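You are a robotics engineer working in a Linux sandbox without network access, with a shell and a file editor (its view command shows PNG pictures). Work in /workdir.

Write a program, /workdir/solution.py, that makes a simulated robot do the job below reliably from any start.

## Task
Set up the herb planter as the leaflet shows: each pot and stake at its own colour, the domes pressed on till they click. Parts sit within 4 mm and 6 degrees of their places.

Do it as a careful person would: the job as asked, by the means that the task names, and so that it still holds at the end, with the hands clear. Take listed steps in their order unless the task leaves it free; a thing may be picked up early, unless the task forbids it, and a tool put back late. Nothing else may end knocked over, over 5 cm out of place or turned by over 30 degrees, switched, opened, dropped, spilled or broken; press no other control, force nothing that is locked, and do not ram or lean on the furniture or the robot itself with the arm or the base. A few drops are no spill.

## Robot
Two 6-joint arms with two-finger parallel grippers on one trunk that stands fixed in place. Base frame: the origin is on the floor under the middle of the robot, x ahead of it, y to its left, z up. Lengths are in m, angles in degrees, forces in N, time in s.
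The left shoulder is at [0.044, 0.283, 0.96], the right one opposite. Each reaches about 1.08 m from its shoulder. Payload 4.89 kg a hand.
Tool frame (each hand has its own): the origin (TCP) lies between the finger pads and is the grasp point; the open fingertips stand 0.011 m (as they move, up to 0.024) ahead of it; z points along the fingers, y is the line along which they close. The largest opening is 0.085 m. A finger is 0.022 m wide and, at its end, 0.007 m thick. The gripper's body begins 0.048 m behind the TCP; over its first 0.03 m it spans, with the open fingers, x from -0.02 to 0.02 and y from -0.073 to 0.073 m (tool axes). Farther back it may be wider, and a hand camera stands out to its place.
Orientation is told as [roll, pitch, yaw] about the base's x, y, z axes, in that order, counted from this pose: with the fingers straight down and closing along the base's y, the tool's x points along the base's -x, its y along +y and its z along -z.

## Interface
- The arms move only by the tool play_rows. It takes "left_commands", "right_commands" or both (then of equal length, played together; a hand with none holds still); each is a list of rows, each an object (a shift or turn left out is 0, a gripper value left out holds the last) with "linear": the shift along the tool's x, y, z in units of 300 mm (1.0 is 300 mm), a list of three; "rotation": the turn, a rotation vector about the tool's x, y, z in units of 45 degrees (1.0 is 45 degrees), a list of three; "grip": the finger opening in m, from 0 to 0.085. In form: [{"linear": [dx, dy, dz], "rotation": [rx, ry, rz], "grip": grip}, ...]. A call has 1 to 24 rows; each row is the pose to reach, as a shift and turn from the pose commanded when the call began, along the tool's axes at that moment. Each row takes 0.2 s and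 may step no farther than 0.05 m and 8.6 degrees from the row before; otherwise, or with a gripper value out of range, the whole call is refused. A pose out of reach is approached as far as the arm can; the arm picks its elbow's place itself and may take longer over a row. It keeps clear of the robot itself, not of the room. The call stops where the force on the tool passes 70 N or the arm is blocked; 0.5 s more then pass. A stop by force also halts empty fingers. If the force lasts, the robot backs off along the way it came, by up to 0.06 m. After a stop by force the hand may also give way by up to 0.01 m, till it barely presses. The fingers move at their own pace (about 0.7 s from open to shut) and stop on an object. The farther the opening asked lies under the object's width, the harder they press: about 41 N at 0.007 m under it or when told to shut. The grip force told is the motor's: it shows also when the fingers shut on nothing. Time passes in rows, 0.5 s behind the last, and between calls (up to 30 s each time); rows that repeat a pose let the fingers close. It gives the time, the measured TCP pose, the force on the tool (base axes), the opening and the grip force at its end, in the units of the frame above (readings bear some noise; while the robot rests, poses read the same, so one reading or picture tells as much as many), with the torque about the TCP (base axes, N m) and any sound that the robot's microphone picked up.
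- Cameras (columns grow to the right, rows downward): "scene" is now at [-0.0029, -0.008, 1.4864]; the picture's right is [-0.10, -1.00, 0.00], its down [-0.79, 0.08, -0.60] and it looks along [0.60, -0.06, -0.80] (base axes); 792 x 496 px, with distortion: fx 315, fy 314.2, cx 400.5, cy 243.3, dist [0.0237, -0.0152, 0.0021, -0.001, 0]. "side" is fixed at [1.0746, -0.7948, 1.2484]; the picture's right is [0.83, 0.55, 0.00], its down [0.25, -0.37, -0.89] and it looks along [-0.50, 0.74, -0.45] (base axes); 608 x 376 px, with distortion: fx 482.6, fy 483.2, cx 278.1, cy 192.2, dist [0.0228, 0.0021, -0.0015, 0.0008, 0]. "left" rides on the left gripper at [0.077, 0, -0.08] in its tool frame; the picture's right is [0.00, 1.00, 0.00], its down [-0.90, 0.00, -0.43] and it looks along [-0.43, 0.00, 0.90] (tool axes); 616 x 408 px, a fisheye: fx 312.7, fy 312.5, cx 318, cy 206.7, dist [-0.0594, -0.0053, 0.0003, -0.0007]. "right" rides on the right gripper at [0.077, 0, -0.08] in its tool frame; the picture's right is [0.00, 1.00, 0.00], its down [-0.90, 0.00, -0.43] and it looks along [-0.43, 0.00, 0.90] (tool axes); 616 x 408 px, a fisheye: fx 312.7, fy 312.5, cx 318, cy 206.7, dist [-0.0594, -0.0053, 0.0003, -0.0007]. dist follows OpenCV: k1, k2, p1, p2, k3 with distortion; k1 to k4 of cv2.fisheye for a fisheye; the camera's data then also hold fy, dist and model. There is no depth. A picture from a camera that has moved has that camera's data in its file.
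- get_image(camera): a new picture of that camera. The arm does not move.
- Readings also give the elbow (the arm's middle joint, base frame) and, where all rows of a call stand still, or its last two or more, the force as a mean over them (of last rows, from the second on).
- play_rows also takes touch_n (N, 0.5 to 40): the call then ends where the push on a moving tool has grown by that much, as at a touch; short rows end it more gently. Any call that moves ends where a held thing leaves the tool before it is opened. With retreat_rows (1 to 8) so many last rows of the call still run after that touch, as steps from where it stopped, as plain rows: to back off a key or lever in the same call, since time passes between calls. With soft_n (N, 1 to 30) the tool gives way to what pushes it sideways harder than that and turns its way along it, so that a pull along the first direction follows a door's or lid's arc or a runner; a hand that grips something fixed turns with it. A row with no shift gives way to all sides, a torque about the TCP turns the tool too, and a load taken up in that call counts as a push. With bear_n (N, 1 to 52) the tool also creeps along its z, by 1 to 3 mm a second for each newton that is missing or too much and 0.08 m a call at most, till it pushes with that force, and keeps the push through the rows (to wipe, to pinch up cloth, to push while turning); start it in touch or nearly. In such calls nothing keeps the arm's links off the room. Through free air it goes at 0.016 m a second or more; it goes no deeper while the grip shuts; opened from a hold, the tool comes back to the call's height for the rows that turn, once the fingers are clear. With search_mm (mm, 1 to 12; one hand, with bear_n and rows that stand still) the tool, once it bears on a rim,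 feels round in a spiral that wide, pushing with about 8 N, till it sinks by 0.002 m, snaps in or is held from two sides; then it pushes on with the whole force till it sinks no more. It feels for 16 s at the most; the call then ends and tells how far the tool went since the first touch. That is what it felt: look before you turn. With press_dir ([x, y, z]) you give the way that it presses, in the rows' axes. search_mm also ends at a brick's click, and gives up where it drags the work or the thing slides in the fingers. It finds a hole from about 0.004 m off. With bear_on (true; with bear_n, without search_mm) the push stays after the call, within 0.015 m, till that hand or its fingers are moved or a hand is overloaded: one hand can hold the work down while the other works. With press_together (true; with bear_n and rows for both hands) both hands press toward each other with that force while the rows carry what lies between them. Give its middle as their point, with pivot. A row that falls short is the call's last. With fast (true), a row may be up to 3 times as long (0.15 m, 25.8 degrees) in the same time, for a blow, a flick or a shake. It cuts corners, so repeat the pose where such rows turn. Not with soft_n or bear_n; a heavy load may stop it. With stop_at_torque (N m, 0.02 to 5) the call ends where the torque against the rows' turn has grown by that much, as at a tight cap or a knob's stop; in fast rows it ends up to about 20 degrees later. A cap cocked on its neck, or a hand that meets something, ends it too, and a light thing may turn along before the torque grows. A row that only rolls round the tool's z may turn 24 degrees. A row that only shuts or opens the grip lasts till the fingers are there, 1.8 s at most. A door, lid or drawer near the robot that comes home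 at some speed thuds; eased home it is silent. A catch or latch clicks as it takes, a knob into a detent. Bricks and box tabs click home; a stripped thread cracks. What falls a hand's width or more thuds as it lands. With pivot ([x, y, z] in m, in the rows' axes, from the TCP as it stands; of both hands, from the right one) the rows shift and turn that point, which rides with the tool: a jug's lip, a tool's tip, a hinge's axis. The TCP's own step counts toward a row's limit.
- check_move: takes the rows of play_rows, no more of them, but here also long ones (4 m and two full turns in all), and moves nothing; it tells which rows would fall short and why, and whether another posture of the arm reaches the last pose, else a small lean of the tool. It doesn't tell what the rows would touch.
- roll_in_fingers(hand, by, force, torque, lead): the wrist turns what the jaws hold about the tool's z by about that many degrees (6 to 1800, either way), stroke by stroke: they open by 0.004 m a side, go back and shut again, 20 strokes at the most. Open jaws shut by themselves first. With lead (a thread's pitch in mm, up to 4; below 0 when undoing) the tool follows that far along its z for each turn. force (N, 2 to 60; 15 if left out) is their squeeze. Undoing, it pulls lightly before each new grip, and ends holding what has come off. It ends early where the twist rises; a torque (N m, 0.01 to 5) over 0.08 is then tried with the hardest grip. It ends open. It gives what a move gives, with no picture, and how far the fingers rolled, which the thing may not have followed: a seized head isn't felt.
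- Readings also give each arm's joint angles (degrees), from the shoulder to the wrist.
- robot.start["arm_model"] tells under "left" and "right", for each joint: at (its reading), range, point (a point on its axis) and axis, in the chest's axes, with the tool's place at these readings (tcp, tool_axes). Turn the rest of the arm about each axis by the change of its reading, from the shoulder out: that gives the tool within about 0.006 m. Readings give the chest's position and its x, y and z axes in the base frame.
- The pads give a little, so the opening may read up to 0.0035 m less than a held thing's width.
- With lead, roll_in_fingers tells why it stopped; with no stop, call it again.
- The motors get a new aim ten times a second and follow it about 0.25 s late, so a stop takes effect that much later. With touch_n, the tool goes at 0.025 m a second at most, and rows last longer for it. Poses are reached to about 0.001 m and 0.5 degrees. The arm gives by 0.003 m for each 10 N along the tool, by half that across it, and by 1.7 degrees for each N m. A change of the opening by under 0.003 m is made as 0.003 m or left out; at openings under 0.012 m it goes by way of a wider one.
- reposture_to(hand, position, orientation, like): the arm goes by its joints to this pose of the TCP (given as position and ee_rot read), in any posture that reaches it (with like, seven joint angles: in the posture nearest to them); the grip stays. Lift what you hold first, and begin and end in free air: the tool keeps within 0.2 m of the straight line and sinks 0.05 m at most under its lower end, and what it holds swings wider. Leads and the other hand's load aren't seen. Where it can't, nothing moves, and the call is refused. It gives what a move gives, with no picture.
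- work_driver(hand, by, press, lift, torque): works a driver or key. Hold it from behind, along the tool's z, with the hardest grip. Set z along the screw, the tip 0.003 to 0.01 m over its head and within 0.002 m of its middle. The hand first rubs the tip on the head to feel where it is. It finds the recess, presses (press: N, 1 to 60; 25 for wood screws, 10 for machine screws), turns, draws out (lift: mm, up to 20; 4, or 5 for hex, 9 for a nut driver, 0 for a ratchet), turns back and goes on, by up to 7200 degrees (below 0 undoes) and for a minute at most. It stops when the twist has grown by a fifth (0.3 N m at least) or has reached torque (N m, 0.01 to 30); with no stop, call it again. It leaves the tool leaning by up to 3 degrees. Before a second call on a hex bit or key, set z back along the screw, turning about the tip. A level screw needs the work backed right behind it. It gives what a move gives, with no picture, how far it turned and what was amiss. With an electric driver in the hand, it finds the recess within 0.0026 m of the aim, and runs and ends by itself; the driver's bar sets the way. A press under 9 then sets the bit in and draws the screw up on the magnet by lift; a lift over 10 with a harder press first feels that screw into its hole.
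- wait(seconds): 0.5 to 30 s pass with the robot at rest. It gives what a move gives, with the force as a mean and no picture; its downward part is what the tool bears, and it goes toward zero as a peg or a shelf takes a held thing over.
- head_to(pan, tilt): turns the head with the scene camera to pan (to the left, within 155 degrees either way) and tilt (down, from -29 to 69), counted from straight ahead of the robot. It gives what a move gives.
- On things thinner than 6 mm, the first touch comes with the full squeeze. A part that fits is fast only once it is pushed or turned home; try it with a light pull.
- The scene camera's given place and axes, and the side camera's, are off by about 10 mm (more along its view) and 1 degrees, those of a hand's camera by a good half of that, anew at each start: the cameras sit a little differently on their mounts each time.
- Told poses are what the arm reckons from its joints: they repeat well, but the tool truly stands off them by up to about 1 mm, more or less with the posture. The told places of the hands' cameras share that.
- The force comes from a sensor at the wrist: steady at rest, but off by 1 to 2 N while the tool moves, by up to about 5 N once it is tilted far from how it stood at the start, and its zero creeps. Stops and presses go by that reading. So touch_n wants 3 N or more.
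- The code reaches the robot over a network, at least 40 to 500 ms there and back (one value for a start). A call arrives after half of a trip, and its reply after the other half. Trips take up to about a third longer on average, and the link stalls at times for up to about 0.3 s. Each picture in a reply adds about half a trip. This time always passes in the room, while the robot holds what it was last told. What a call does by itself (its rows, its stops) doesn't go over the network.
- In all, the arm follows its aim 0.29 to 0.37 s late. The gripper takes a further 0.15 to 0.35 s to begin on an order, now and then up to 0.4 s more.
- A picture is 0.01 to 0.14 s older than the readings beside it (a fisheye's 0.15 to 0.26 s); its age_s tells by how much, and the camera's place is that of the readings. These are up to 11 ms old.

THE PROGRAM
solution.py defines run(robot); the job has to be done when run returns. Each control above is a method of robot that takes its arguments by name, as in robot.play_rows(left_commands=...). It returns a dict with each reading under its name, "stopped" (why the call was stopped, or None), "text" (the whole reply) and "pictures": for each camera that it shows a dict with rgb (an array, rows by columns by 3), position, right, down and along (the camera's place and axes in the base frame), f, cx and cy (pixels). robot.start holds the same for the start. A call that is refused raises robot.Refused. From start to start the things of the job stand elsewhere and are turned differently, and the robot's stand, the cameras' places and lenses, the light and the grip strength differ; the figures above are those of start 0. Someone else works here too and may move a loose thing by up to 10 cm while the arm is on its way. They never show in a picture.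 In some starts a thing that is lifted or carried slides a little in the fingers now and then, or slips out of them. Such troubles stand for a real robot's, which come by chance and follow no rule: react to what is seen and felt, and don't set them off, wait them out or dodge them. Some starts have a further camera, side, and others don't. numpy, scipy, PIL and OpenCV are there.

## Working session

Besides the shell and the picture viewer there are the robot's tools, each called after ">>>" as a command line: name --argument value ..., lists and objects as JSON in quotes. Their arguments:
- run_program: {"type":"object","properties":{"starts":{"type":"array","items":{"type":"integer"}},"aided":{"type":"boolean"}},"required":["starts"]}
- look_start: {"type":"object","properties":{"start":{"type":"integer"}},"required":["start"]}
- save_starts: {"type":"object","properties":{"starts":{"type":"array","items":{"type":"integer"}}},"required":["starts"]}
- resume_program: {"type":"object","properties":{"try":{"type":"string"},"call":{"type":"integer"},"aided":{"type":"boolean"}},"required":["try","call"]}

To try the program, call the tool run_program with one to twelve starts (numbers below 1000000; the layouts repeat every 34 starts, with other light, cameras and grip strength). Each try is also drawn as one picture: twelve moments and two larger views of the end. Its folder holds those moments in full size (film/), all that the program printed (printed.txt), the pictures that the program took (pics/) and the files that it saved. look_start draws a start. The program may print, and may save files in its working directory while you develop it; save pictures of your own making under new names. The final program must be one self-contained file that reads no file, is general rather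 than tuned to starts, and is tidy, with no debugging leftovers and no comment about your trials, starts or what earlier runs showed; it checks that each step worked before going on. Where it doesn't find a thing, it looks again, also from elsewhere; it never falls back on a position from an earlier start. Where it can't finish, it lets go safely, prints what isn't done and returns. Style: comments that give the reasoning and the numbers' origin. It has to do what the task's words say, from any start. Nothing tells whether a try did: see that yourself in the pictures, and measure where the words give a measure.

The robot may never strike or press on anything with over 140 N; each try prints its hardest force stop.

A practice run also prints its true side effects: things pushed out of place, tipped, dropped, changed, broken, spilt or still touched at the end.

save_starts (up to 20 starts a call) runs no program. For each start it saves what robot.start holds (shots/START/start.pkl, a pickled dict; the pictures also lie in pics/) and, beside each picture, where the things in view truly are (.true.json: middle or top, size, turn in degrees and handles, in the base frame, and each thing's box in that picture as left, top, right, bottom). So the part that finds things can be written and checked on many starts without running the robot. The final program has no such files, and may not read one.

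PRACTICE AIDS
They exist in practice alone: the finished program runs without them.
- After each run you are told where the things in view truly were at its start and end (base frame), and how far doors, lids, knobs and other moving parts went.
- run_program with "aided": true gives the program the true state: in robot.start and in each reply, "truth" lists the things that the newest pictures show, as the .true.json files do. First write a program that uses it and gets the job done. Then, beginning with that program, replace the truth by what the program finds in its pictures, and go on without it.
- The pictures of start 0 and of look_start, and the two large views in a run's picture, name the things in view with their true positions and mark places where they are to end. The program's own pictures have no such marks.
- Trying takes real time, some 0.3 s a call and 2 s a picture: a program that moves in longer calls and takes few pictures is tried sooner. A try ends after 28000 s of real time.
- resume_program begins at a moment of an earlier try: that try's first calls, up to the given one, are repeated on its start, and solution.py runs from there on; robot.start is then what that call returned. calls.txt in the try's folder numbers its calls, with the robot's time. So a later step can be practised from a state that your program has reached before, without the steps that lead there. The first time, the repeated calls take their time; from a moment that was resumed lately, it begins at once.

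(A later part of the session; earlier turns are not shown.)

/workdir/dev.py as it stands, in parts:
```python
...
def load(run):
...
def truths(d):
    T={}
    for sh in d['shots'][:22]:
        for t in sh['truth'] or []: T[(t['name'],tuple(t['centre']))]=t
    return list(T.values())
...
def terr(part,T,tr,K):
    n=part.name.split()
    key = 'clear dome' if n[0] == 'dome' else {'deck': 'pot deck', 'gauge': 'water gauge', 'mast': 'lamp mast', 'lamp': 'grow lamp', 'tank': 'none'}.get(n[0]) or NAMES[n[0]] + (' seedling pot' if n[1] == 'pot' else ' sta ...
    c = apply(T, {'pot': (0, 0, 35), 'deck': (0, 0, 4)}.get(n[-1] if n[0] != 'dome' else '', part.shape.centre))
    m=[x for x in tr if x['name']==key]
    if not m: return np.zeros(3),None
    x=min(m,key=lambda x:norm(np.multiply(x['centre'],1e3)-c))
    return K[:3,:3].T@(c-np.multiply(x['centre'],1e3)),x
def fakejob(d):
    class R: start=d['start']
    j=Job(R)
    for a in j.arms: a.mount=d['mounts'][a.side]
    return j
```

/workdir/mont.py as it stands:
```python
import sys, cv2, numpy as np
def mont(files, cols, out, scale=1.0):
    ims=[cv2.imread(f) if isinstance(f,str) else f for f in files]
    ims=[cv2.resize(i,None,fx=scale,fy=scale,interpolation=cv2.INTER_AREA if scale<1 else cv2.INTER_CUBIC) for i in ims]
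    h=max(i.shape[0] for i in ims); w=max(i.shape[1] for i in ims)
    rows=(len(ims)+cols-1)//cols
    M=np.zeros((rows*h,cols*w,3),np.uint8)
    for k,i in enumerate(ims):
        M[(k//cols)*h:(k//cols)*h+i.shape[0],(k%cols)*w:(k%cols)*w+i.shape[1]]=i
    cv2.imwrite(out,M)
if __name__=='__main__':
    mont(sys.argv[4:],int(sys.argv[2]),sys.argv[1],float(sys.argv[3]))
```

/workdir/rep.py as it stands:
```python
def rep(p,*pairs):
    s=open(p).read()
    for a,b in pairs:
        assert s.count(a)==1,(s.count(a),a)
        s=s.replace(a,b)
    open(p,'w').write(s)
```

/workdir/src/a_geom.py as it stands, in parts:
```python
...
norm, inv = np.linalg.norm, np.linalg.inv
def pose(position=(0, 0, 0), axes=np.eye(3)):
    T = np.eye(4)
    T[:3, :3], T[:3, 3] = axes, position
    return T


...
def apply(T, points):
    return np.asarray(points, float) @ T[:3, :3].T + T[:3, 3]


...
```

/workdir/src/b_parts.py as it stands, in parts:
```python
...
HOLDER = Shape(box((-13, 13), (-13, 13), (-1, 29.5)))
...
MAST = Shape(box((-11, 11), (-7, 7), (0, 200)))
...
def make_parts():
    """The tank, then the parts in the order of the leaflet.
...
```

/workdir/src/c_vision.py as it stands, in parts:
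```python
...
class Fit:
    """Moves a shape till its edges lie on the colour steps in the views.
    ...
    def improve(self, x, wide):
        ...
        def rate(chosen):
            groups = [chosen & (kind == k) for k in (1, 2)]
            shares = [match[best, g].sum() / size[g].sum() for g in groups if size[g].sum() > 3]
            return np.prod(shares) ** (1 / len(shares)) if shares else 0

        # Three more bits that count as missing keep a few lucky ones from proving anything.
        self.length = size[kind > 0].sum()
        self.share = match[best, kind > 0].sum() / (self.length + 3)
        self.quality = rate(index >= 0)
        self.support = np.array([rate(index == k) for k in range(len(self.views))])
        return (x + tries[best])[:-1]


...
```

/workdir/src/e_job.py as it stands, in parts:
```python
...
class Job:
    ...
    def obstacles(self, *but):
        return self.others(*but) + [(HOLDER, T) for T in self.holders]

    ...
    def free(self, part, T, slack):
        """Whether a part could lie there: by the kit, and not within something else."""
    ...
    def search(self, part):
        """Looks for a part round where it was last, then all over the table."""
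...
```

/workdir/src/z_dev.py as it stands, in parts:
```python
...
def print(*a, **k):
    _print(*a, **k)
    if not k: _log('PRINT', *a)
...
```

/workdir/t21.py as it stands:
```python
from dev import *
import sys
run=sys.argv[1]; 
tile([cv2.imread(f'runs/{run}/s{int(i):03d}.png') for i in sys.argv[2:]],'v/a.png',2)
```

View /workdir/v/a.png

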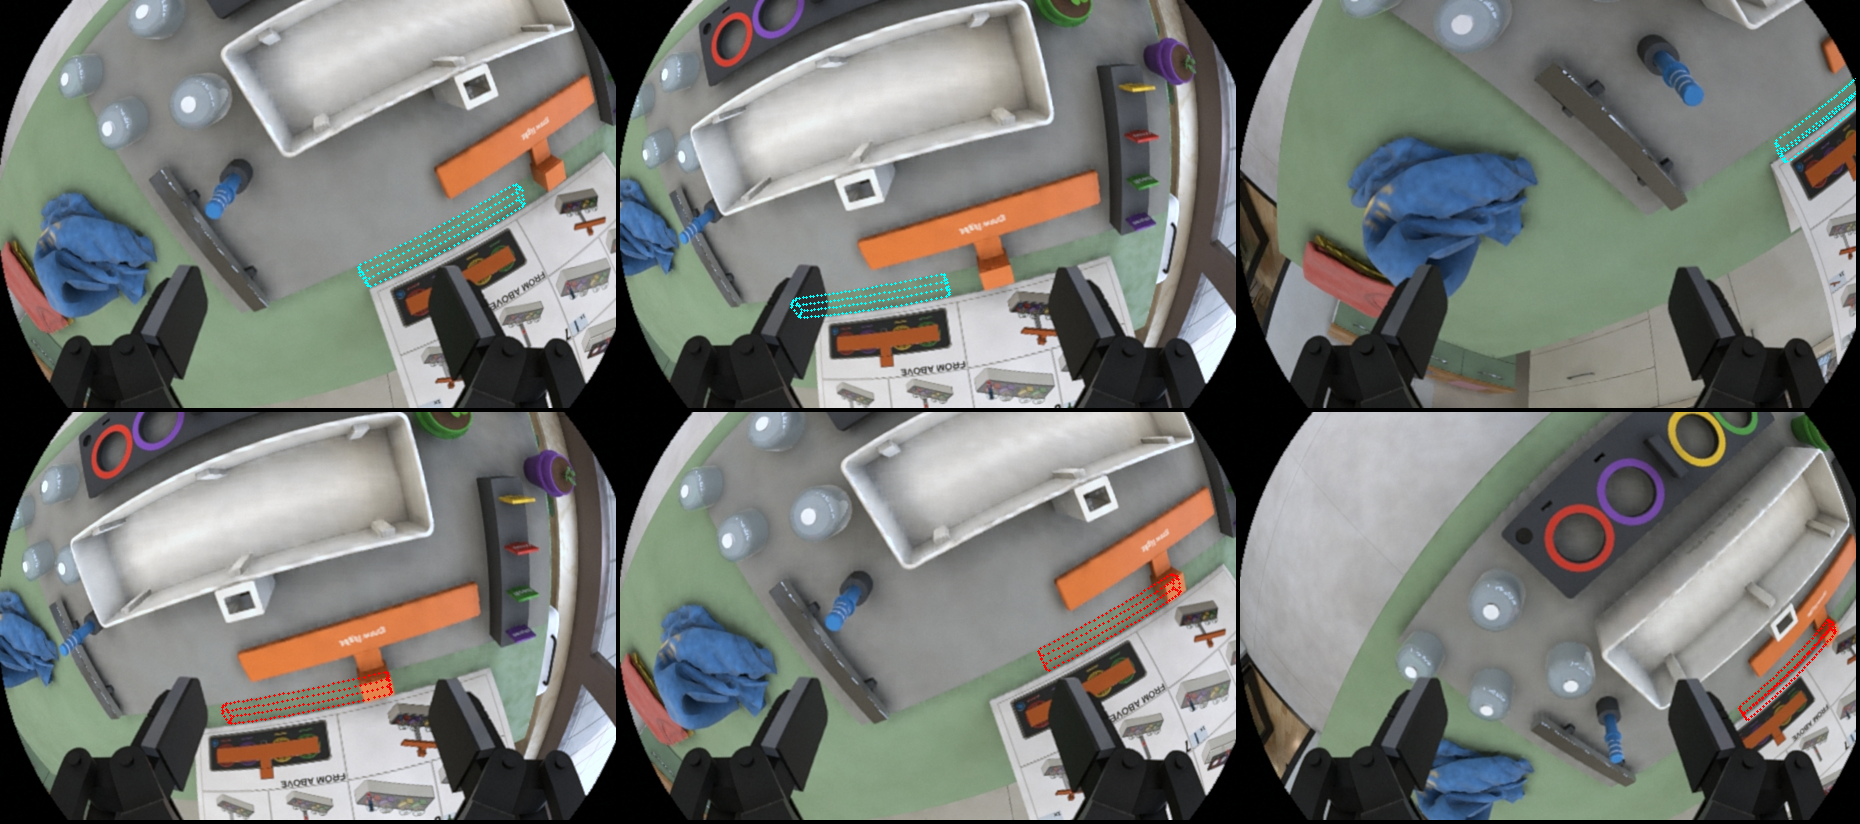

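```bash
cd /workdir && python - <<'E'
from rep import rep
rep('src/c_vision.py',('''        self.quality = rate(index >= 0)
''','''        self.quality = rate(index >= 0)
        self.dbg = J, match[best], size, kind, index
'''))
E
cat > t51.py <<'E'
from dev import *
import sys
from scipy.linalg import eigh
def weakest(f,spread):
    J,m,size,kind,index=f.dbg; k=kind>0; n=J[k,:3]/spread[:3]; n/=np.sqrt((n**2).sum(1).mean())
    return eigh((n.T*m[k])@n,(n.T*size[k])@n+1*np.eye(3))[0][0]
out=[]
runs=sorted(f[5:-8] for f in glob.glob('runs/0[23]*/dev.pkl') if int(f[5:8])>=23)
for run in runs[int(sys.argv[1])::2]:
    d=load(run); P={p.name:p for p in make_parts()}
    for e in d['events']:
        if e['what']=='candidate' and e['part']=='mast' and e['share']>.25 and -1 not in e['views']:
            vs=d['v'][e['views']]; tr=[t for i in e['views'] for t in d['shots'][i]['truth'] or []]
            part=P['mast']; err,x=terr(part,e['pose'],tr,np.eye(4)); true=x is not None and norm(err)<6
            others=[(P[n].shape,T) for n,T in e['poses'].items() if T is not None and n!='mast']
            sp=.3*np.array((6,6,4,.3,.3,3)); f=Fit(vs,MAST,e['pose'],sp,pose(apply(e['pose'],MAST.centre)),others)
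            if f.length<10: continue
            out.append((run,e['call'],true,e['poses']['deck'] is not None and e['poses']['deck'][2,3]<790,f.share,f.length,weakest(f,sp),apply(inv(e['K'])@e['pose'],MAST.centre).round()))
pickle.dump(out,open(f'/tmp/m{sys.argv[1]}.pkl','wb'))
E
export OMP_NUM_THREADS=1 OPENBLAS_NUM_THREADS=1; (python t51.py 0 & python t51.py 1; wait); python - <<'E'
import pickle,numpy as np
O=pickle.load(open('/tmp/m0.pkl','rb'))+pickle.load(open('/tmp/m1.pkl','rb'))
for first in (True,False):
    T=sorted([o for o in O if o[2] and o[3]==first],key=lambda o:o[6]); F=sorted([o for o in O if not o[2] and o[3]==first],key=lambda o:-o[6])
    print('first' if first else 'hunts',len(T),len(F),'true weakest pct',np.percentile([o[6] for o in T],[0,10,50,90]).round(2))
    for o in T[:5]+F[:10]: print('  ',o[0],o[1],o[2],'share %.2f L%.0f weakest %.2f'%o[4:7],o[7])
E
```

```text
first 60 234 true weakest pct [0.25 0.31 0.38 0.46]
   024_start25 87 True share 0.57 L171 weakest 0.25 [295. 232. 765.]
   024_start27 84 True share 0.47 L173 weakest 0.29 [297. 231. 764.]
   027_start7 85 True share 0.56 L174 weakest 0.30 [296. 231. 764.]
   030_start113 86 True share 0.61 L149 weakest 0.30 [297. 230. 766.]
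   030_start119 85 True share 0.58 L158 weakest 0.30 [296. 231. 765.]
   023_start9 89 False share 0.41 L146 weakest 0.31 [-22. 302. 769.]
   023_start9 89 False share 0.46 L124 weakest 0.27 [-361.  148.  756.]
   024_start9 89 False share 0.38 L146 weakest 0.27 [-23. 302. 769.]
   023_start28 90 False share 0.50 L149 weakest 0.26 [-138.  349.  763.]
   031_start9 89 False share 0.36 L101 weakest 0.26 [122. 186. 766.]
   023_start9 89 False share 0.45 L107 weakest 0.23 [-249.  236.  767.]
   030_start116 85 False share 0.48 L157 weakest 0.22 [ 25. 347. 765.]
   030_start117 85 False share 0.36 L110 weakest 0.21 [ 46. -35. 771.]
   031_start9 89 False share 0.46 L119 weakest 0.21 [-361.  149.  758.]
   024_start9 89 False share 0.30 L103 weakest 0.21 [501. 219. 765.]
hunts 23 133 true weakest pct [0.18 0.23 0.45 0.48]
   027_start21 556 True share 0.35 L299 weakest 0.18 [263. 183. 756.]
   027_start21 580 True share 0.45 L305 weakest 0.21 [264. 176. 761.]
   027_start21 509 True share 0.49 L305 weakest 0.23 [261. 179. 761.]
   027_start21 556 True share 0.47 L305 weakest 0.24 [260. 178. 761.]
   027_start21 463 True share 0.56 L307 weakest 0.30 [259. 181. 761.]
   027_start21 423 False share 0.64 L199 weakest 0.34 [121. 372. 770.]
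   027_start21 642 False share 0.36 L89 weakest 0.27 [ 91. 165. 820.]
   027_start21 487 False share 0.47 L307 weakest 0.26 [262. 181. 769.]
   027_start21 686 False share 0.40 L312 weakest 0.26 [264. 173. 771.]
   027_start21 407 False share 0.41 L187 weakest 0.23 [107. 355. 804.]
   027_start21 533 False share 0.44 L302 weakest 0.23 [260. 175. 765.]
   027_start21 463 False share 0.47 L308 weakest 0.23 [261. 182. 768.]
   027_start21 407 False share 0.41 L188 weakest 0.22 [116. 371. 765.]
   027_start21 509 False share 0.47 L304 weakest 0.22 [265. 187. 762.]
   027_start21 448 False share 0.34 L161 weakest 0.21 [124. 370. 767.]
```

```bash
cd /workdir && cat > t52.py <<'E'
# initial finds: for every candidate the measures, and whether it is true
from dev import *
import sys,re
from scipy.linalg import eigh
def weakest(f,spread):
    J,m,size,kind,index=f.dbg; k=kind>0; n=J[k,:3]/spread[:3]; n/=np.sqrt((n**2).sum(1).mean())
    return eigh((n.T*m[k])@n,(n.T*size[k])@n+1*np.eye(3))[0][0]
out=[]
runs=sorted(f[5:-8] for f in glob.glob('runs/0[23]*/dev.pkl') if int(f[5:8])>=23 and int(f[5:8]) not in (25,26,28))
for run in runs[int(sys.argv[1])::2]:
    d=load(run); j=fakejob(d); P={p.name:p for p in j.parts}
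    first=[i for i,e in enumerate(d['events']) if e['what']=='plan'][0]
    sc=[float(re.search(r'score (\S+)',l)[1]) for l in open(f'runs/{run}/log.txt') if '] candidate' in l]
    C=[e for e in d['events'][:first] if e['what']=='candidate']; cache={}
    tr=truths(d)+[t for sh in d['shots'][:C[-1]['shot']+1] for t in sh['truth'] or []]
    for e,s in zip(C,sc):
        part=P[e['part']]
        if e['part']=='tank' or e['share']<.2 or -1 in e['views']: continue
        vs=[cache.get(i) or cache.setdefault(i,d['v'][i]) for i in e['views']]
        for n,T in e['poses'].items(): P[n].pose=T
        j.kit=e['poses']['tank']; j.board=e['board']
        if not j.free(part,e['pose'],2.5): continue
        err,x=terr(part,e['pose'],tr,np.eye(4))
        sp=.15*np.array((6,6,4,part.tilt,part.tilt,3)); f=Fit(vs,part.shape,e['pose'],sp,pose(apply(e['pose'],part.shape.centre)),j.obstacles(part)+([(HOLDER,e['pose'])] if part.holder else []))
        if f.length<5: continue
        out.append(dict(run=run,part=e['part'],call=e['call'],err=norm(err) if x else 999,q=f.quality,sh=f.share,L=f.length,w=weakest(f,sp),score=s,at=apply(inv(e['K'])@e['pose'],part.shape.centre).round()))
pickle.dump(out,open(f'/tmp/f{sys.argv[1]}.pkl','wb'))
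E
export OMP_NUM_THREADS=1 OPENBLAS_NUM_THREADS=1; (python t52.py 0 & python t52.py 1; wait); cat > t53.py <<'E'
import pickle,numpy as np,collections
O=pickle.load(open('/tmp/f0.pkl','rb'))+pickle.load(open('/tmp/f1.pkl','rb'))
G=collections.defaultdict(list)
for o in O: G[o['run'],o['part']].append(o)
for name,f in (('now',lambda o:o['q']+o['score']/4),('w',lambda o:o['w']+o['score']/4),('sqrt',lambda o:(o['q']*max(o['w'],0))**.5+o['score']/4),('sqrt,/2',lambda o:(o['q']*max(o['w'],0))**.5+o['score']/2),('sqrt,/1',lambda o:(o['q']*max(o['w'],0))**.5+o['score'])):
    M=collections.defaultdict(list)
    for (run,part),L in G.items():
        T=[f(o) for o in L if o['err']<6]; F=[f(o) for o in L if o['err']>15]
        k='dome' if part.startswith('dome') else part.split()[-1]
        if T and F: M[k].append((round(max(T)-max(F),2),run[1:]))
        if not T and name=='now': print('no true',run,part)
    print(name)
    for k in M: print('   ',k,len(M[k]),[(float(a),b) for a,b in sorted(M[k])[:4]])
for k in ('pot','dome','stake','gauge','mast','lamp'):
    T=[o for o in O if o['err']<4 and (o['part'].startswith('dome') if k=='dome' else o['part'].endswith(k) and not o['part'].startswith('dome'))]
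    print(k,'true w',np.percentile([o['w'] for o in T],[0,5,50]).round(2),'score',np.percentile([o['score'] for o in T],[0,5,50]).round(2))
E
python t53.py
```

```text
no true 027_start31 dome for the red pot
now
    dome 231 [(0.07, '31_start9'), (0.08, '23_start28'), (0.08, '23_start9'), (0.08, '24_start9')]
    mast 60 [(-0.02, '31_start106'), (0.02, '23_start14'), (0.06, '23_start28'), (0.07, '23_start29')]
    lamp 55 [(0.14, '23_start14'), (0.14, '24_start26'), (0.16, '31_start106'), (0.18, '23_start29')]
    stake 27 [(0.16, '30_start119'), (0.17, '24_start25'), (0.19, '27_start1'), (0.2, '31_start21')]
    pot 2 [(0.0, '23_start9'), (0.4, '27_start31')]
w
    dome 231 [(0.06, '24_start9'), (0.07, '31_start9'), (0.08, '24_start9'), (0.09, '23_start9')]
    mast 60 [(0.13, '23_start9'), (0.17, '31_start114'), (0.18, '24_start9'), (0.19, '31_start106')]
    lamp 55 [(0.25, '24_start26'), (0.29, '23_start14'), (0.29, '27_start4'), (0.32, '31_start116')]
    stake 27 [(0.05, '30_start119'), (0.06, '27_start1'), (0.07, '27_start2'), (0.08, '23_start14')]
    pot 2 [(0.09, '23_start9'), (0.37, '27_start31')]
sqrt
    dome 231 [(0.1, '23_start9'), (0.1, '24_start9'), (0.1, '31_start9'), (0.11, '23_start9')]
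    mast 60 [(0.14, '31_start106'), (0.15, '23_start9'), (0.16, '23_start28'), (0.19, '31_start9')]
    lamp 55 [(0.21, '24_start26'), (0.23, '23_start14'), (0.25, '27_start4'), (0.27, '31_start116')]
    stake 27 [(0.1, '30_start119'), (0.12, '27_start1'), (0.15, '23_start15'), (0.15, '24_start25')]
    pot 2 [(0.06, '23_start9'), (0.39, '27_start31')]
sqrt,/2
    dome 231 [(0.13, '27_start32'), (0.13, '27_start32'), (0.13, '27_start7'), (0.13, '31_start9')]
    mast 60 [(0.13, '23_start9'), (0.17, '23_start28'), (0.17, '31_start106'), (0.18, '31_start9')]
    lamp 55 [(0.23, '24_start26'), (0.25, '23_start14'), (0.28, '27_start4'), (0.29, '31_start116')]
    stake 27 [(-0.02, '30_start119'), (0.01, '27_start1'), (0.03, '27_start2'), (0.04, '23_start14')]
    pot 2 [(0.12, '23_start9'), (0.43, '27_start31')]
sqrt,/1
    dome 231 [(0.09, '24_start17'), (0.11, '24_start17'), (0.12, '30_start113'), (0.12, '30_start113')]
    mast 60 [(0.04, '23_start9'), (0.16, '31_start9'), (0.17, '24_start9'), (0.19, '23_start28')]
    lamp 55 [(0.28, '24_start26'), (0.3, '23_start14'), (0.33, '27_start4'), (0.34, '31_start116')]
    stake 27 [(-0.26, '30_start119'), (-0.23, '27_start2'), (-0.21, '27_start1'), (-0.19, '23_start14')]
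    pot 2 [(0.25, '23_start9'), (0.51, '27_start31')]
pot true w [0.15 0.26 0.43] score [0.26 0.28 0.42]
dome true w [0.23 0.24 0.32] score [0.1  0.17 0.28]
stake true w [0.09 0.2  0.32] score [0.07 0.1  0.56]
gauge true w [0.17 0.28 0.46] score [0.66 0.68 0.76]
mast true w [0.24 0.3  0.38] score [0.12 0.16 0.26]
lamp true w [0.34 0.37 0.51] score [0.74 0.8  0.84]
```

```bash
cd /workdir && sed -n 1,19p src/a_geom.py; python t21.py 031_start21 44 45 46 47 >/dev/null 2>&1; python - <<'E'
import cv2
im=cv2.imread('v/a.png'); print(im.shape)
E
```

```text
"""Sets up the herb planter in the leaflet's order: deck, pots, domes, stakes, gauge, mast, lamp.

Lengths are in mm and angles in degrees; poses are 4x4 matrices. Only the Arm class talks to
the robot in its own units. The sizes of the parts were measured on the kit; where they lie is
found in the pictures each time.
"""
import collections
import contextlib
import dataclasses
import functools
import itertools

import cv2
import numpy as np
from scipy import ndimage
from scipy.spatial import ConvexHull, KDTree
from scipy.spatial.transform import Rotation

# ---------------------------------------------------------------------------------- geometry
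(824, 1240, 3)
```

View /workdir/v/a.png

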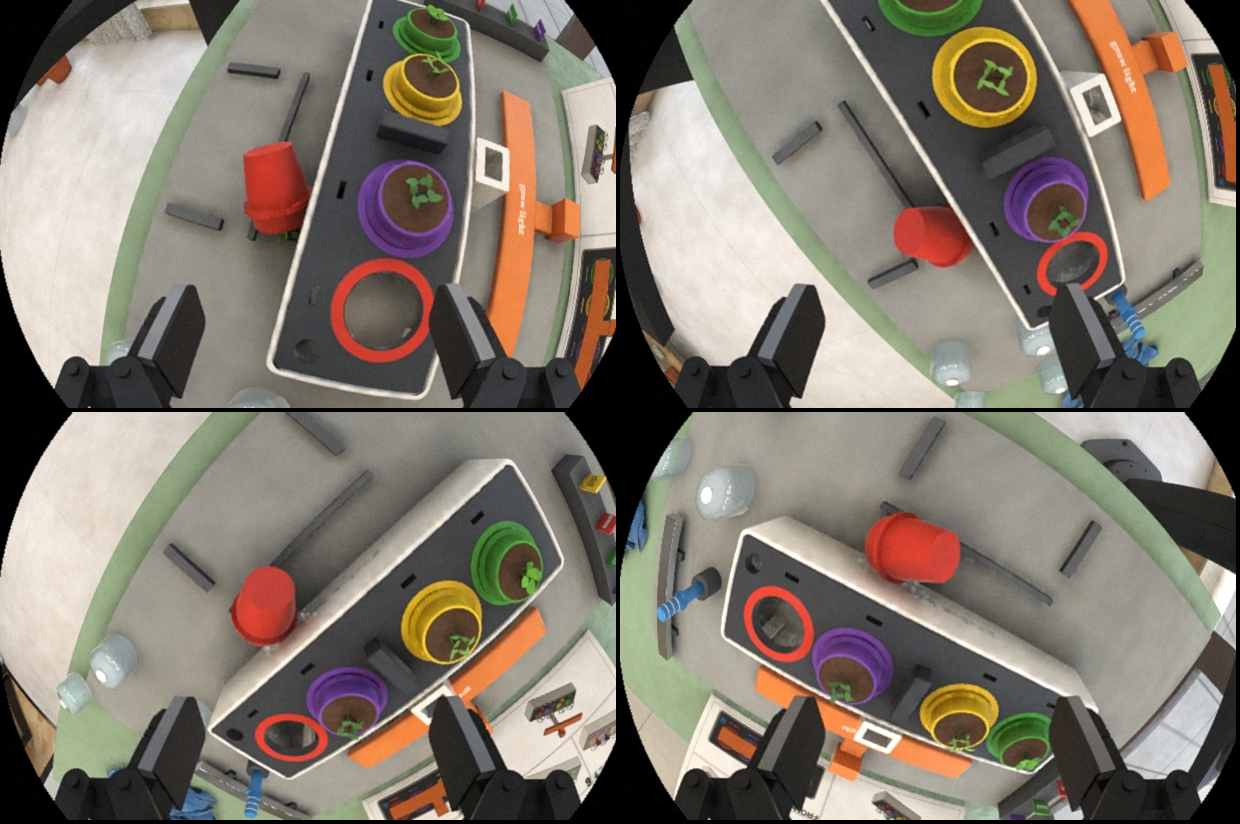

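```bash
cd /workdir; wc -l src/*.py; cat src/a_geom.py src/b_parts.py
```

```text
  155 src/a_geom.py
  250 src/b_parts.py
  343 src/c_vision.py
  190 src/d_arm.py
  718 src/e_job.py
  108 src/z_dev.py
 1764 total
"""Sets up the herb planter in the leaflet's order: deck, pots, domes, stakes, gauge, mast, lamp.

Lengths are in mm and angles in degrees; poses are 4x4 matrices. Only the Arm class talks to
the robot in its own units. The sizes of the parts were measured on the kit; where they lie is
found in the pictures each time.
"""
import collections
import contextlib
import dataclasses
import functools
import itertools

import cv2
import numpy as np
from scipy import ndimage
from scipy.spatial import ConvexHull, KDTree
from scipy.spatial.transform import Rotation

# ---------------------------------------------------------------------------------- geometry

X, Y, Z = np.eye(3)
norm, inv = np.linalg.norm, np.linalg.inv


def pose(position=(0, 0, 0), axes=np.eye(3)):
    T = np.eye(4)
    T[:3, :3], T[:3, 3] = axes, position
    return T


def shift(x=0, y=0, z=0):
    return pose((x, y, z))


def turn(axis, degrees=1.0):
    return pose(axes=Rotation.from_rotvec(np.multiply(axis, degrees), degrees=True).as_matrix())


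def step(six):
    """A small move, given as a shift and a rotation vector."""
    return pose(six[:3]) @ turn(six[3:])


def rotvec(T):
    return Rotation.from_matrix(T[:3, :3]).as_rotvec(degrees=True)


def apply(T, points):
    return np.asarray(points, float) @ T[:3, :3].T + T[:3, 3]


def unit(v):
    return v / (norm(v, axis=-1, keepdims=True) + 1e-12)


def angle(a, b):
    return np.degrees(np.arccos(np.clip(unit(a) @ unit(b), -1, 1)))


# The tool with its fingers straight down, closing along y; its camera is then on the -x side.
DOWN = turn(Y, 180)


class Solid:
    """A convex piece of a thing: its bounding planes, and its edges cut into short bits.

    tone is the direction in RGB in which the piece differs from what lies round it, if known.
    """

    def __init__(self, corners, tone=(0, 0, 0), flat=False):
        corners = np.array(corners, float)
        hull = ConvexHull(corners)
        normals = hull.equations[:, :3]
        self.planes, self.flat = np.unique(hull.equations.round(5), axis=0), flat
        bits = []
        for face, neighbours in enumerate(hull.neighbors):
            for k, other in enumerate(neighbours):
                if other > face and normals[face] @ normals[other] < 0.9999:
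                    a, b = corners[np.delete(hull.simplices[face], k)]
                    n = int(np.ceil(norm(b - a) / 6))
                    bits += [(a + (b - a) * (i + 0.5) / n, (b - a) / n, normals[face],
                              normals[other], tone) for i in range(n)]
        self.bits = np.array(bits, float)

    def distance(self, points):
        """Never more than the true distance of each point; below zero inside."""
        return (points @ self.planes[:, :3].T + self.planes[:, 3]).max(1)

    def hides(self, points, eye, grow):
        """Whether the solid, grown by so much, lies between each point and the eye."""
        outside = points @ self.planes[:, :3].T + self.planes[:, 3] - grow
        rate = (eye - points) @ self.planes[:, :3].T + 1e-9
        cross = -outside / rate
        enter = np.where(rate < 0, cross, 0).max(1).clip(0)
        return enter < np.where(rate > 0, cross, 1).min(1).clip(None, 1)


def box(xs, ys, zs, **look):
    return Solid(list(itertools.product(xs, ys, zs)), **look)


def circle(r, x=0, y=0, z=0, sides=36):
    a = np.linspace(0, 2 * np.pi, sides, endpoint=False)
    r = r * (1 + (np.pi / sides) ** 2 / 4)  # edge middles and corners then err equally
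    return np.c_[x + r * np.cos(a), y + r * np.sin(a), z + 0 * a]


def oblong(width, depth, x=0, y=0, z=0):
    return np.array([(x + i * width / 2, y + j * depth / 2, z) for i in (-1, 1) for j in (-1, 1)])


def lathe(profile, sides=36, **look):
    """A round piece from its (radius, height) pairs."""
    return Solid(np.concatenate([circle(r, z=z, sides=sides) for r, z in profile]), **look)


def mark(outline, tone):
    """A printed patch or the mouth of a hole: only its outline shows, and only from above."""
    return Solid(np.r_[outline, [outline.mean(0) - Z]], tone, flat=True)


class Shape:
    """A thing as it shows in pictures. Its bulk adds what is in the way but has no plain edges."""

    def __init__(self, *solids, more=None):
        self.bulk = Shape(*solids, more) if more else self
        self.solids = [s for s in solids if not s.flat]
        self.bits = np.concatenate([s.bits for s in solids])
        self.printed = np.concatenate([np.full(len(s.bits), s.flat) for s in solids])
        self.points = self.bits[:, 0]
        self.cores = np.array([s.bits[:, 0].mean(0) for s in self.solids])
        self.centre = (self.points.min(0) + self.points.max(0)) / 2
        self.radius = norm(self.points - self.centre, axis=1).max()
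        # How far it reaches from each of its axes, which tells how much a turn shows.
        self.spans = np.array([norm(np.cross(self.points - self.centre, a), axis=1).max() for a in (X, Y, Z)])

    def distance(self, points):
        return np.min([s.distance(points) for s in self.solids], 0)

    def hides(self, points, eye, grow):
        return np.any([s.hides(points, eye, grow) for s in self.solids], 0)

    def bottom(self, T):
        return apply(T, self.points)[:, 2].min()


def gap(a, Ta, b, Tb):
    """About how far two shapes are apart; below zero where they overlap."""
    a, b, move = a.bulk, b.bulk, inv(Tb) @ Ta
    if b.distance(apply(move, [a.centre]))[0] > a.radius + 10:
        return np.inf
    return min(b.distance(apply(move, np.r_[a.points[::2], a.cores])).min(),
               a.distance(apply(inv(move), b.points[::3])).min())


# ----------------------------------------------------------------------------------- the kit

def chroma(*rgb):
    return unit(np.array(rgb, float) - np.mean(rgb))


LIGHT = unit(np.ones(3))
TONE = {"green": chroma(50, 140, 45), "yellow": chroma(225, 180, 35),
        "purple": chroma(110, 55, 160), "red": chroma(200, 45, 40),
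        "blue": chroma(45, 110, 175), "orange": chroma(225, 110, 45)}

# Deck frame: the middle of its top, x along the rings, y away from the stakes' slots.
RING_X = {"green": -108, "yellow": -45, "purple": 45, "red": 108}
RING_Y, SLOT_Y, GAUGE_XY = 8, -33, (141, -28)
DECK = Shape(
    box((-155, 155), (-45, 45), (-10, 0), tone=-LIGHT),
    box((-6, 6), (-18, 26), (0, 18)),
    mark(circle(7.5, *GAUGE_XY, sides=16), -LIGHT),
    *[mark(oblong(11, 3.6, x, SLOT_Y), -LIGHT) for x in RING_X.values()],
    *[mark(circle(r, x, RING_Y), sign * TONE[colour])
      for colour, x in RING_X.items() for r, sign in ((30.5, 1), (23, -1))])

# Tank frame: the middle of its rim, y toward the mast's socket.
SOCKET_Y = 64.3
TANK = Shape(
    *[box((-159, 159), (47 * s, 50 * s), (-65, 0), tone=LIGHT) for s in (-1, 1)],
    *[box((156 * s, 159 * s), (-47, 47), (-65, 0), tone=LIGHT) for s in (-1, 1)],
    box((-17.25, 17.25), (50, SOCKET_Y + 14.25), (-65, 4), tone=LIGHT),
    mark(oblong(22.8, 14.8, 0, SOCKET_Y, 4), -LIGHT))
# The leaflet leans behind the kit; the hands keep out of this wedge (tank frame).
LEAFLET = Shape(*[Solid([(x + dx, y, z) for dx in (0, 48) for y, z in ((235, -70), (350, 230), (400, -70))])
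                  for x in range(-240, 240, 48)])

# The parts lie on the kit's board, which is so thick, or close beside it (tank frame).
BOARD = 11
AREA = box((-375, 530), (-240, 300), (-90, 100))
# The table may end just beyond the board, so parts are set down 55 mm within its edges.
MIDDLE = (-285, -135, -90), (285, 153, 100)
# Upright stakes and the gauge stand in holders, which hide their lowest 30 mm.
HOLDER = Shape(box((-13, 13), (-13, 13), (-1, 29.5)))


# The other parts' frames: the middle of the foot, z up as the part stands in the planter.
def pot_shape(tone):
    soil, seedling = lathe([(19.25, 52), (19.25, 53.9)]), lathe([(15, 52), (15, 70)], sides=12)
    return Shape(lathe([(17, 0), (22.5, 36)], tone=tone), lathe([(26, 36), (26, 40)], tone=tone),
                 lathe([(22, 40), (22, 53)], tone=tone), soil, mark(circle(19.25, z=54), -tone),
                 more=seedling)


def stake_shape(tone):
    stem = np.r_[oblong(2.5, 3), oblong(10, 3, z=7.5), oblong(10, 3, z=30)]
    return Shape(Solid(stem, tone), box((-15, 15), (-1.5, 1.5), (30, 56), tone=tone))


DOME = Shape(lathe([(25.5, 0), (25.6, 31), (24.7, 36.5), (21.3, 40.3), (15, 42)]),
             lathe([(6.8, 41), (6.8, 46.9)], sides=12), mark(circle(7, z=47), LIGHT))
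GAUGE = Shape(lathe([(7, 0), (7, 89)], sides=20, tone=TONE["blue"]),
              lathe([(9.5, 55), (9.5, 59)], sides=20, tone=TONE["blue"]))
MAST = Shape(box((-11, 11), (-7, 7), (0, 200)))
LAMP = Shape(box((-17, 17), (-13, 13), (0, 34), tone=TONE["orange"]),
             box((-14, 14), (-38, -13), (0, 12), tone=TONE["orange"]),
             box((-135, 135), (-74.7, -36.7), (0, 12), tone=TONE["orange"]))


# ------------------------------------------------------------------------------- the gripper

def fingertip(opening):
    """How far the tips stand ahead of the TCP: 11 mm open, 24 mm shut, on 57.5 mm links."""
    return np.sqrt(57.5 ** 2 - (opening / 2 - 5.5) ** 2) - 33


@functools.lru_cache(None)
def gripper(opening):
    """The gripper's shape in the tool frame: its body, fingers and links."""
    pad, tip, span = opening / 2, fingertip(opening), min(73, 64 + opening / 7)
    solids = [box((-20, 20), (-span, span), (-90, -48))]
    finger = [(0, 0), (7, 0), (13.5, 8), (13.5, 38), (0, 38)]  # (off the pad, behind the tip)
    link = [(0, 36), (14, 24), (32, 40), (span - pad, tip + 48), (12 - pad, tip + 48)]
    for side in (-1, 1):
        for outline, half in ((finger, 11), (link, 19)):
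            solids.append(Solid([(x, side * (pad + y), tip - z)
                                 for x in (-half, half) for y, z in outline]))
    return Shape(*solids)


@functools.lru_cache(None)
def hand(opening):
    """The gripper with the wrist and the camera's bracket behind it."""
    return Shape(*gripper(opening).solids, lathe([(40, -200), (40, -85)], sides=12),
                 box((-55, 98), (-25, 25), (-125, -82)))


# ------------------------------------------------------------------------------- the parts

Grasp = collections.namedtuple("Grasp", "tool width squeeze cost")


def grasps(point, width, closings, leans, below=None, bite=9, give=85, cost=0):
    """Tool poses in a part's frame, aimed at a point. They close along the part's y turned by a
    closing, to give mm under the width. The fingers (22 mm wide) reach bite mm past the point,
    or else so far that their lowest corner is so many mm below it."""
    found = []
    for lean, closing in itertools.product(leans, closings):
        sin, cos = abs(np.sin(np.radians(lean))), np.cos(np.radians(lean))
        past = bite if below is None else (below - 11 * sin) / cos
        tool = (shift(*point) @ turn(Z, closing) @ turn(Y, lean) @ DOWN
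                @ shift(z=past - fingertip(width)))
        found.append(Grasp(tool, width, max(0, width - give), cost + 0.2 * abs(lean)))
    return found


def lying(attitude, heights, width, closing, below, **options):
    """Grasps from above, at some heights on its axis, for a part that lies turned like that."""
    return [grasp._replace(tool=inv(attitude) @ grasp.tool) for height in heights
            for grasp in grasps(apply(attitude, Z * height), width, (closing, closing + 180),
                                (0, -25, 25), below, **options)]


@dataclasses.dataclass(eq=False)
class Part:
    name: str
    shape: Shape
    cue: str                 # what it stands out by in a picture
    rest: np.ndarray         # how it lies in the kit, from the board's top
    cuts: tuple              # heights over the board at which its outline is plain
    tilt: float              # how far it may lean from that
    base: "Part" = None      # what it goes into
    seat: np.ndarray = None  # its place in the base's frame
    depth: float = 0         # its way from the first possible touch to the seat
    hover: float = 0         # a height over the seat from which its foot and the hole both show
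    play: tuple = ()         # how far off along x and y it still finds the hole
    wobble: float = 0        # how far it may lean in its seat
    grasps: list = ()
    twins: tuple = (np.eye(4),)  # the turns that leave it looking the same
    stands: tuple = ()       # turns about its x at which it rests, and can be set down
    holder: bool = False     # whether it comes standing in a holder
    step: int = 0            # its step in the leaflet
    cover: "Part" = None     # what hides it in the end
    pose: np.ndarray = None  # None while it is held or missing
    last: np.ndarray = None  # where it was last known to be
    origin: np.ndarray = None  # the pose in which it was first taken
    views: list = ()         # the views that show it at that pose
    strayed: bool = False    # whether it may lie any way round
    clicked: bool = False
    placed: bool = False
    tries: int = 0

    @property
    def centre(self):
        return apply(self.pose, self.shape.centre)

    @property
    def goal(self):
        return self.base.pose @ self.seat

    @property
    def twin(self):
        """The turn that makes its pose most like its goal, and leaves it looking the same."""
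        return min(self.twins, key=lambda T: norm(rotvec(inv(self.goal) @ self.pose @ T)))

    @property
    def home(self):
        return self.goal @ inv(self.twin)

    def sits(self, higher=0):
        """Whether it is in its hole, as high and as straight as the task allows (4 mm, 6 degrees).
        The hole keeps it closer sideways than that can be measured."""
        if self.pose is None or self.base is None or self.base.pose is None:
            return False
        error = inv(self.goal) @ self.pose @ self.twin
        return norm(error[:2, 3]) < 6 and -6 < error[2, 3] < 4 + higher and norm(rotvec(error)) < 6 + higher

    @property
    def lift(self):
        """How far it has to rise before it is free to go sideways."""
        return 36 if self.holder else 12

    def lose(self):
        if self.pose is not None:
            self.last = self.centre
        self.pose, self.placed = None, False


ROUND = tuple(turn(Z, a) for a in range(0, 360, 10))
BAR = tuple(end @ turn(Z, a) for end in (np.eye(4), shift(z=200) @ turn(X, 180)) for a in (0, 180))


def make_parts():
    """The tank, then the parts in the order of the leaflet.

    Each has its usual grasps first. Those at 45 degrees and more are for a part that lies on
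    its side: taken so, it stands upright with the hand leaning as far the other way. Pots,
    domes and stakes are light plastic and get a mild grip, 3 mm under their width.
    """
    flat, over = np.eye(4), (45, -45, 90, -90, 135, -135, 180)
    tank = Part("tank", TANK, "light", shift(z=65), (63,), 0)
    deck = Part("deck", DECK, "dark", shift(z=18), (16,), 0.2, tank, shift(z=1), 9, 25, (1, 2), 0.1,
                grasps((0, 2, 10), 12, (90, 270), range(-30, 31, 15), 7))
    pots = [Part(f"{colour} pot", pot_shape(TONE[colour]), colour, flat, (39,), 3,
                 deck, shift(x, RING_Y, -36), 36, 50, (1, 1), 0.5,
                 grasps((0, 0, 47), 44, (0,), (0, -15, 15), 5.5, give=3)
                 + grasps((0, 0, 38), 52, (0,), over, give=3), ROUND, (0, 76))
            for colour, x in RING_X.items()]
    # A dome has to pass over the seedling, 30 mm above the pot's flange.
    domes = [Part(f"dome for the {colour} pot", DOME, "light", flat, (45,), 10,
                  deck, shift(x, RING_Y, 4.5), 12, 43, (1, 1), 1,
                  grasps((0, 0, 26), 50, (0,), range(-45, 46, 15), 11, give=3)
                  + grasps((0, 0, 18), 50, (0,), over, give=3), ROUND, (0, 90))
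             for colour, x in RING_X.items()]
    for pot, dome in zip(pots, domes):
        pot.cover = dome
    # Held by their edges, the stakes leave the fingers room beside the domes. In a leaning
    # hand they tip a little at each touch. A lying one is pinched with the fingers' corners.
    by_edges = (grasps((0, 0, 47), 30, (90, 270), (0,), 8, give=3)
                + grasps((0, 0, 47), 30, (90, 270), (-15, 15, -30, 30), 8, give=3, cost=10))
    for below, cost in ((2.2, 12), (1, 22), (0, 32)):
        by_edges += grasps((0, 0, 37), 30, (90, 270), (-45, 45), below, give=3, cost=cost)
    by_edges += lying(turn(X, -90), (43,), 30, 90, 1.5, give=3)
    by_edges += lying(turn(X, -90), (28,), 56, 0, 1.5, give=3, cost=5)
    stakes = [Part(f"{colour} stake", stake_shape(TONE[colour]), colour, flat, (40, 50), 1,
                   deck, shift(x, SLOT_Y, -30), 30, 42, (3, 0.35), 1.5,
                   by_edges, stands=(-90,), holder=True)
              for colour, x in RING_X.items()]
    gauge = Part("gauge", GAUGE, "blue", flat, (40, 86), 1,
                 deck, shift(*GAUGE_XY, -55), 55, 67, (0.45, 0.45), 1,
                 grasps((0, 0, 82), 14, (0,), range(-30, 31, 15), 8)
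                 + grasps((0, 0, 74), 14, (0,), (-45, 45), 6, cost=5)
                 + lying(turn(X, 90), (15, 40, 75), 14, 90, 6), ROUND, (90,), holder=True)
    # On its rests the mast lies 8 mm over the board, which lets the fingers reach deeper.
    mast = Part("mast", MAST, "dark", shift(z=15) @ turn(X, 90), (8, 22), 0.3,
                tank, shift(0, SOCKET_Y, -35), 39, 60, (0.4, 0.4), 1,
                grasps((0, 0, 135), 22, (90,), (-45,), 11.5)
                + grasps((0, 0, 135), 22, (90,), (-45,), 6, cost=8)
                + grasps((0, 0, 135), 14, (0,), (-45,), 9, cost=8)
                + lying(turn(X, 90), (100, 70, 40, 15), 22, 90, 6)
                + lying(turn(Y, 90), (100, 40), 14, 0, 8), BAR, (90,))
    # Closing across the bar, the flat pads carry the lamp's overhang.
    lamp = Part("lamp", LAMP, "orange", flat, (10,), 0.5, mast, shift(z=169), 31, 80, (0.4, 0.4), 2,
                grasps((0, 0, 25), 26, (0, 180), range(-30, 31, 15), 11)
                + grasps((0, 0, 22), 34, (90, 270), range(-30, 31, 15), 12, cost=8)
                + grasps((0, 0, 20), 34, (90, 270), over, cost=8), stands=(0, 90))
    lamp.grasps = [g for g in lamp.grasps if gap(gripper(g.width + 16), g.tool, LAMP, flat) > 1]
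    steps = [[tank], [deck], pots, domes, stakes, [gauge], [mast], [lamp]]
    for number, parts in enumerate(steps):
        for part in parts:
            part.step = number
    return sum(steps, [])
```

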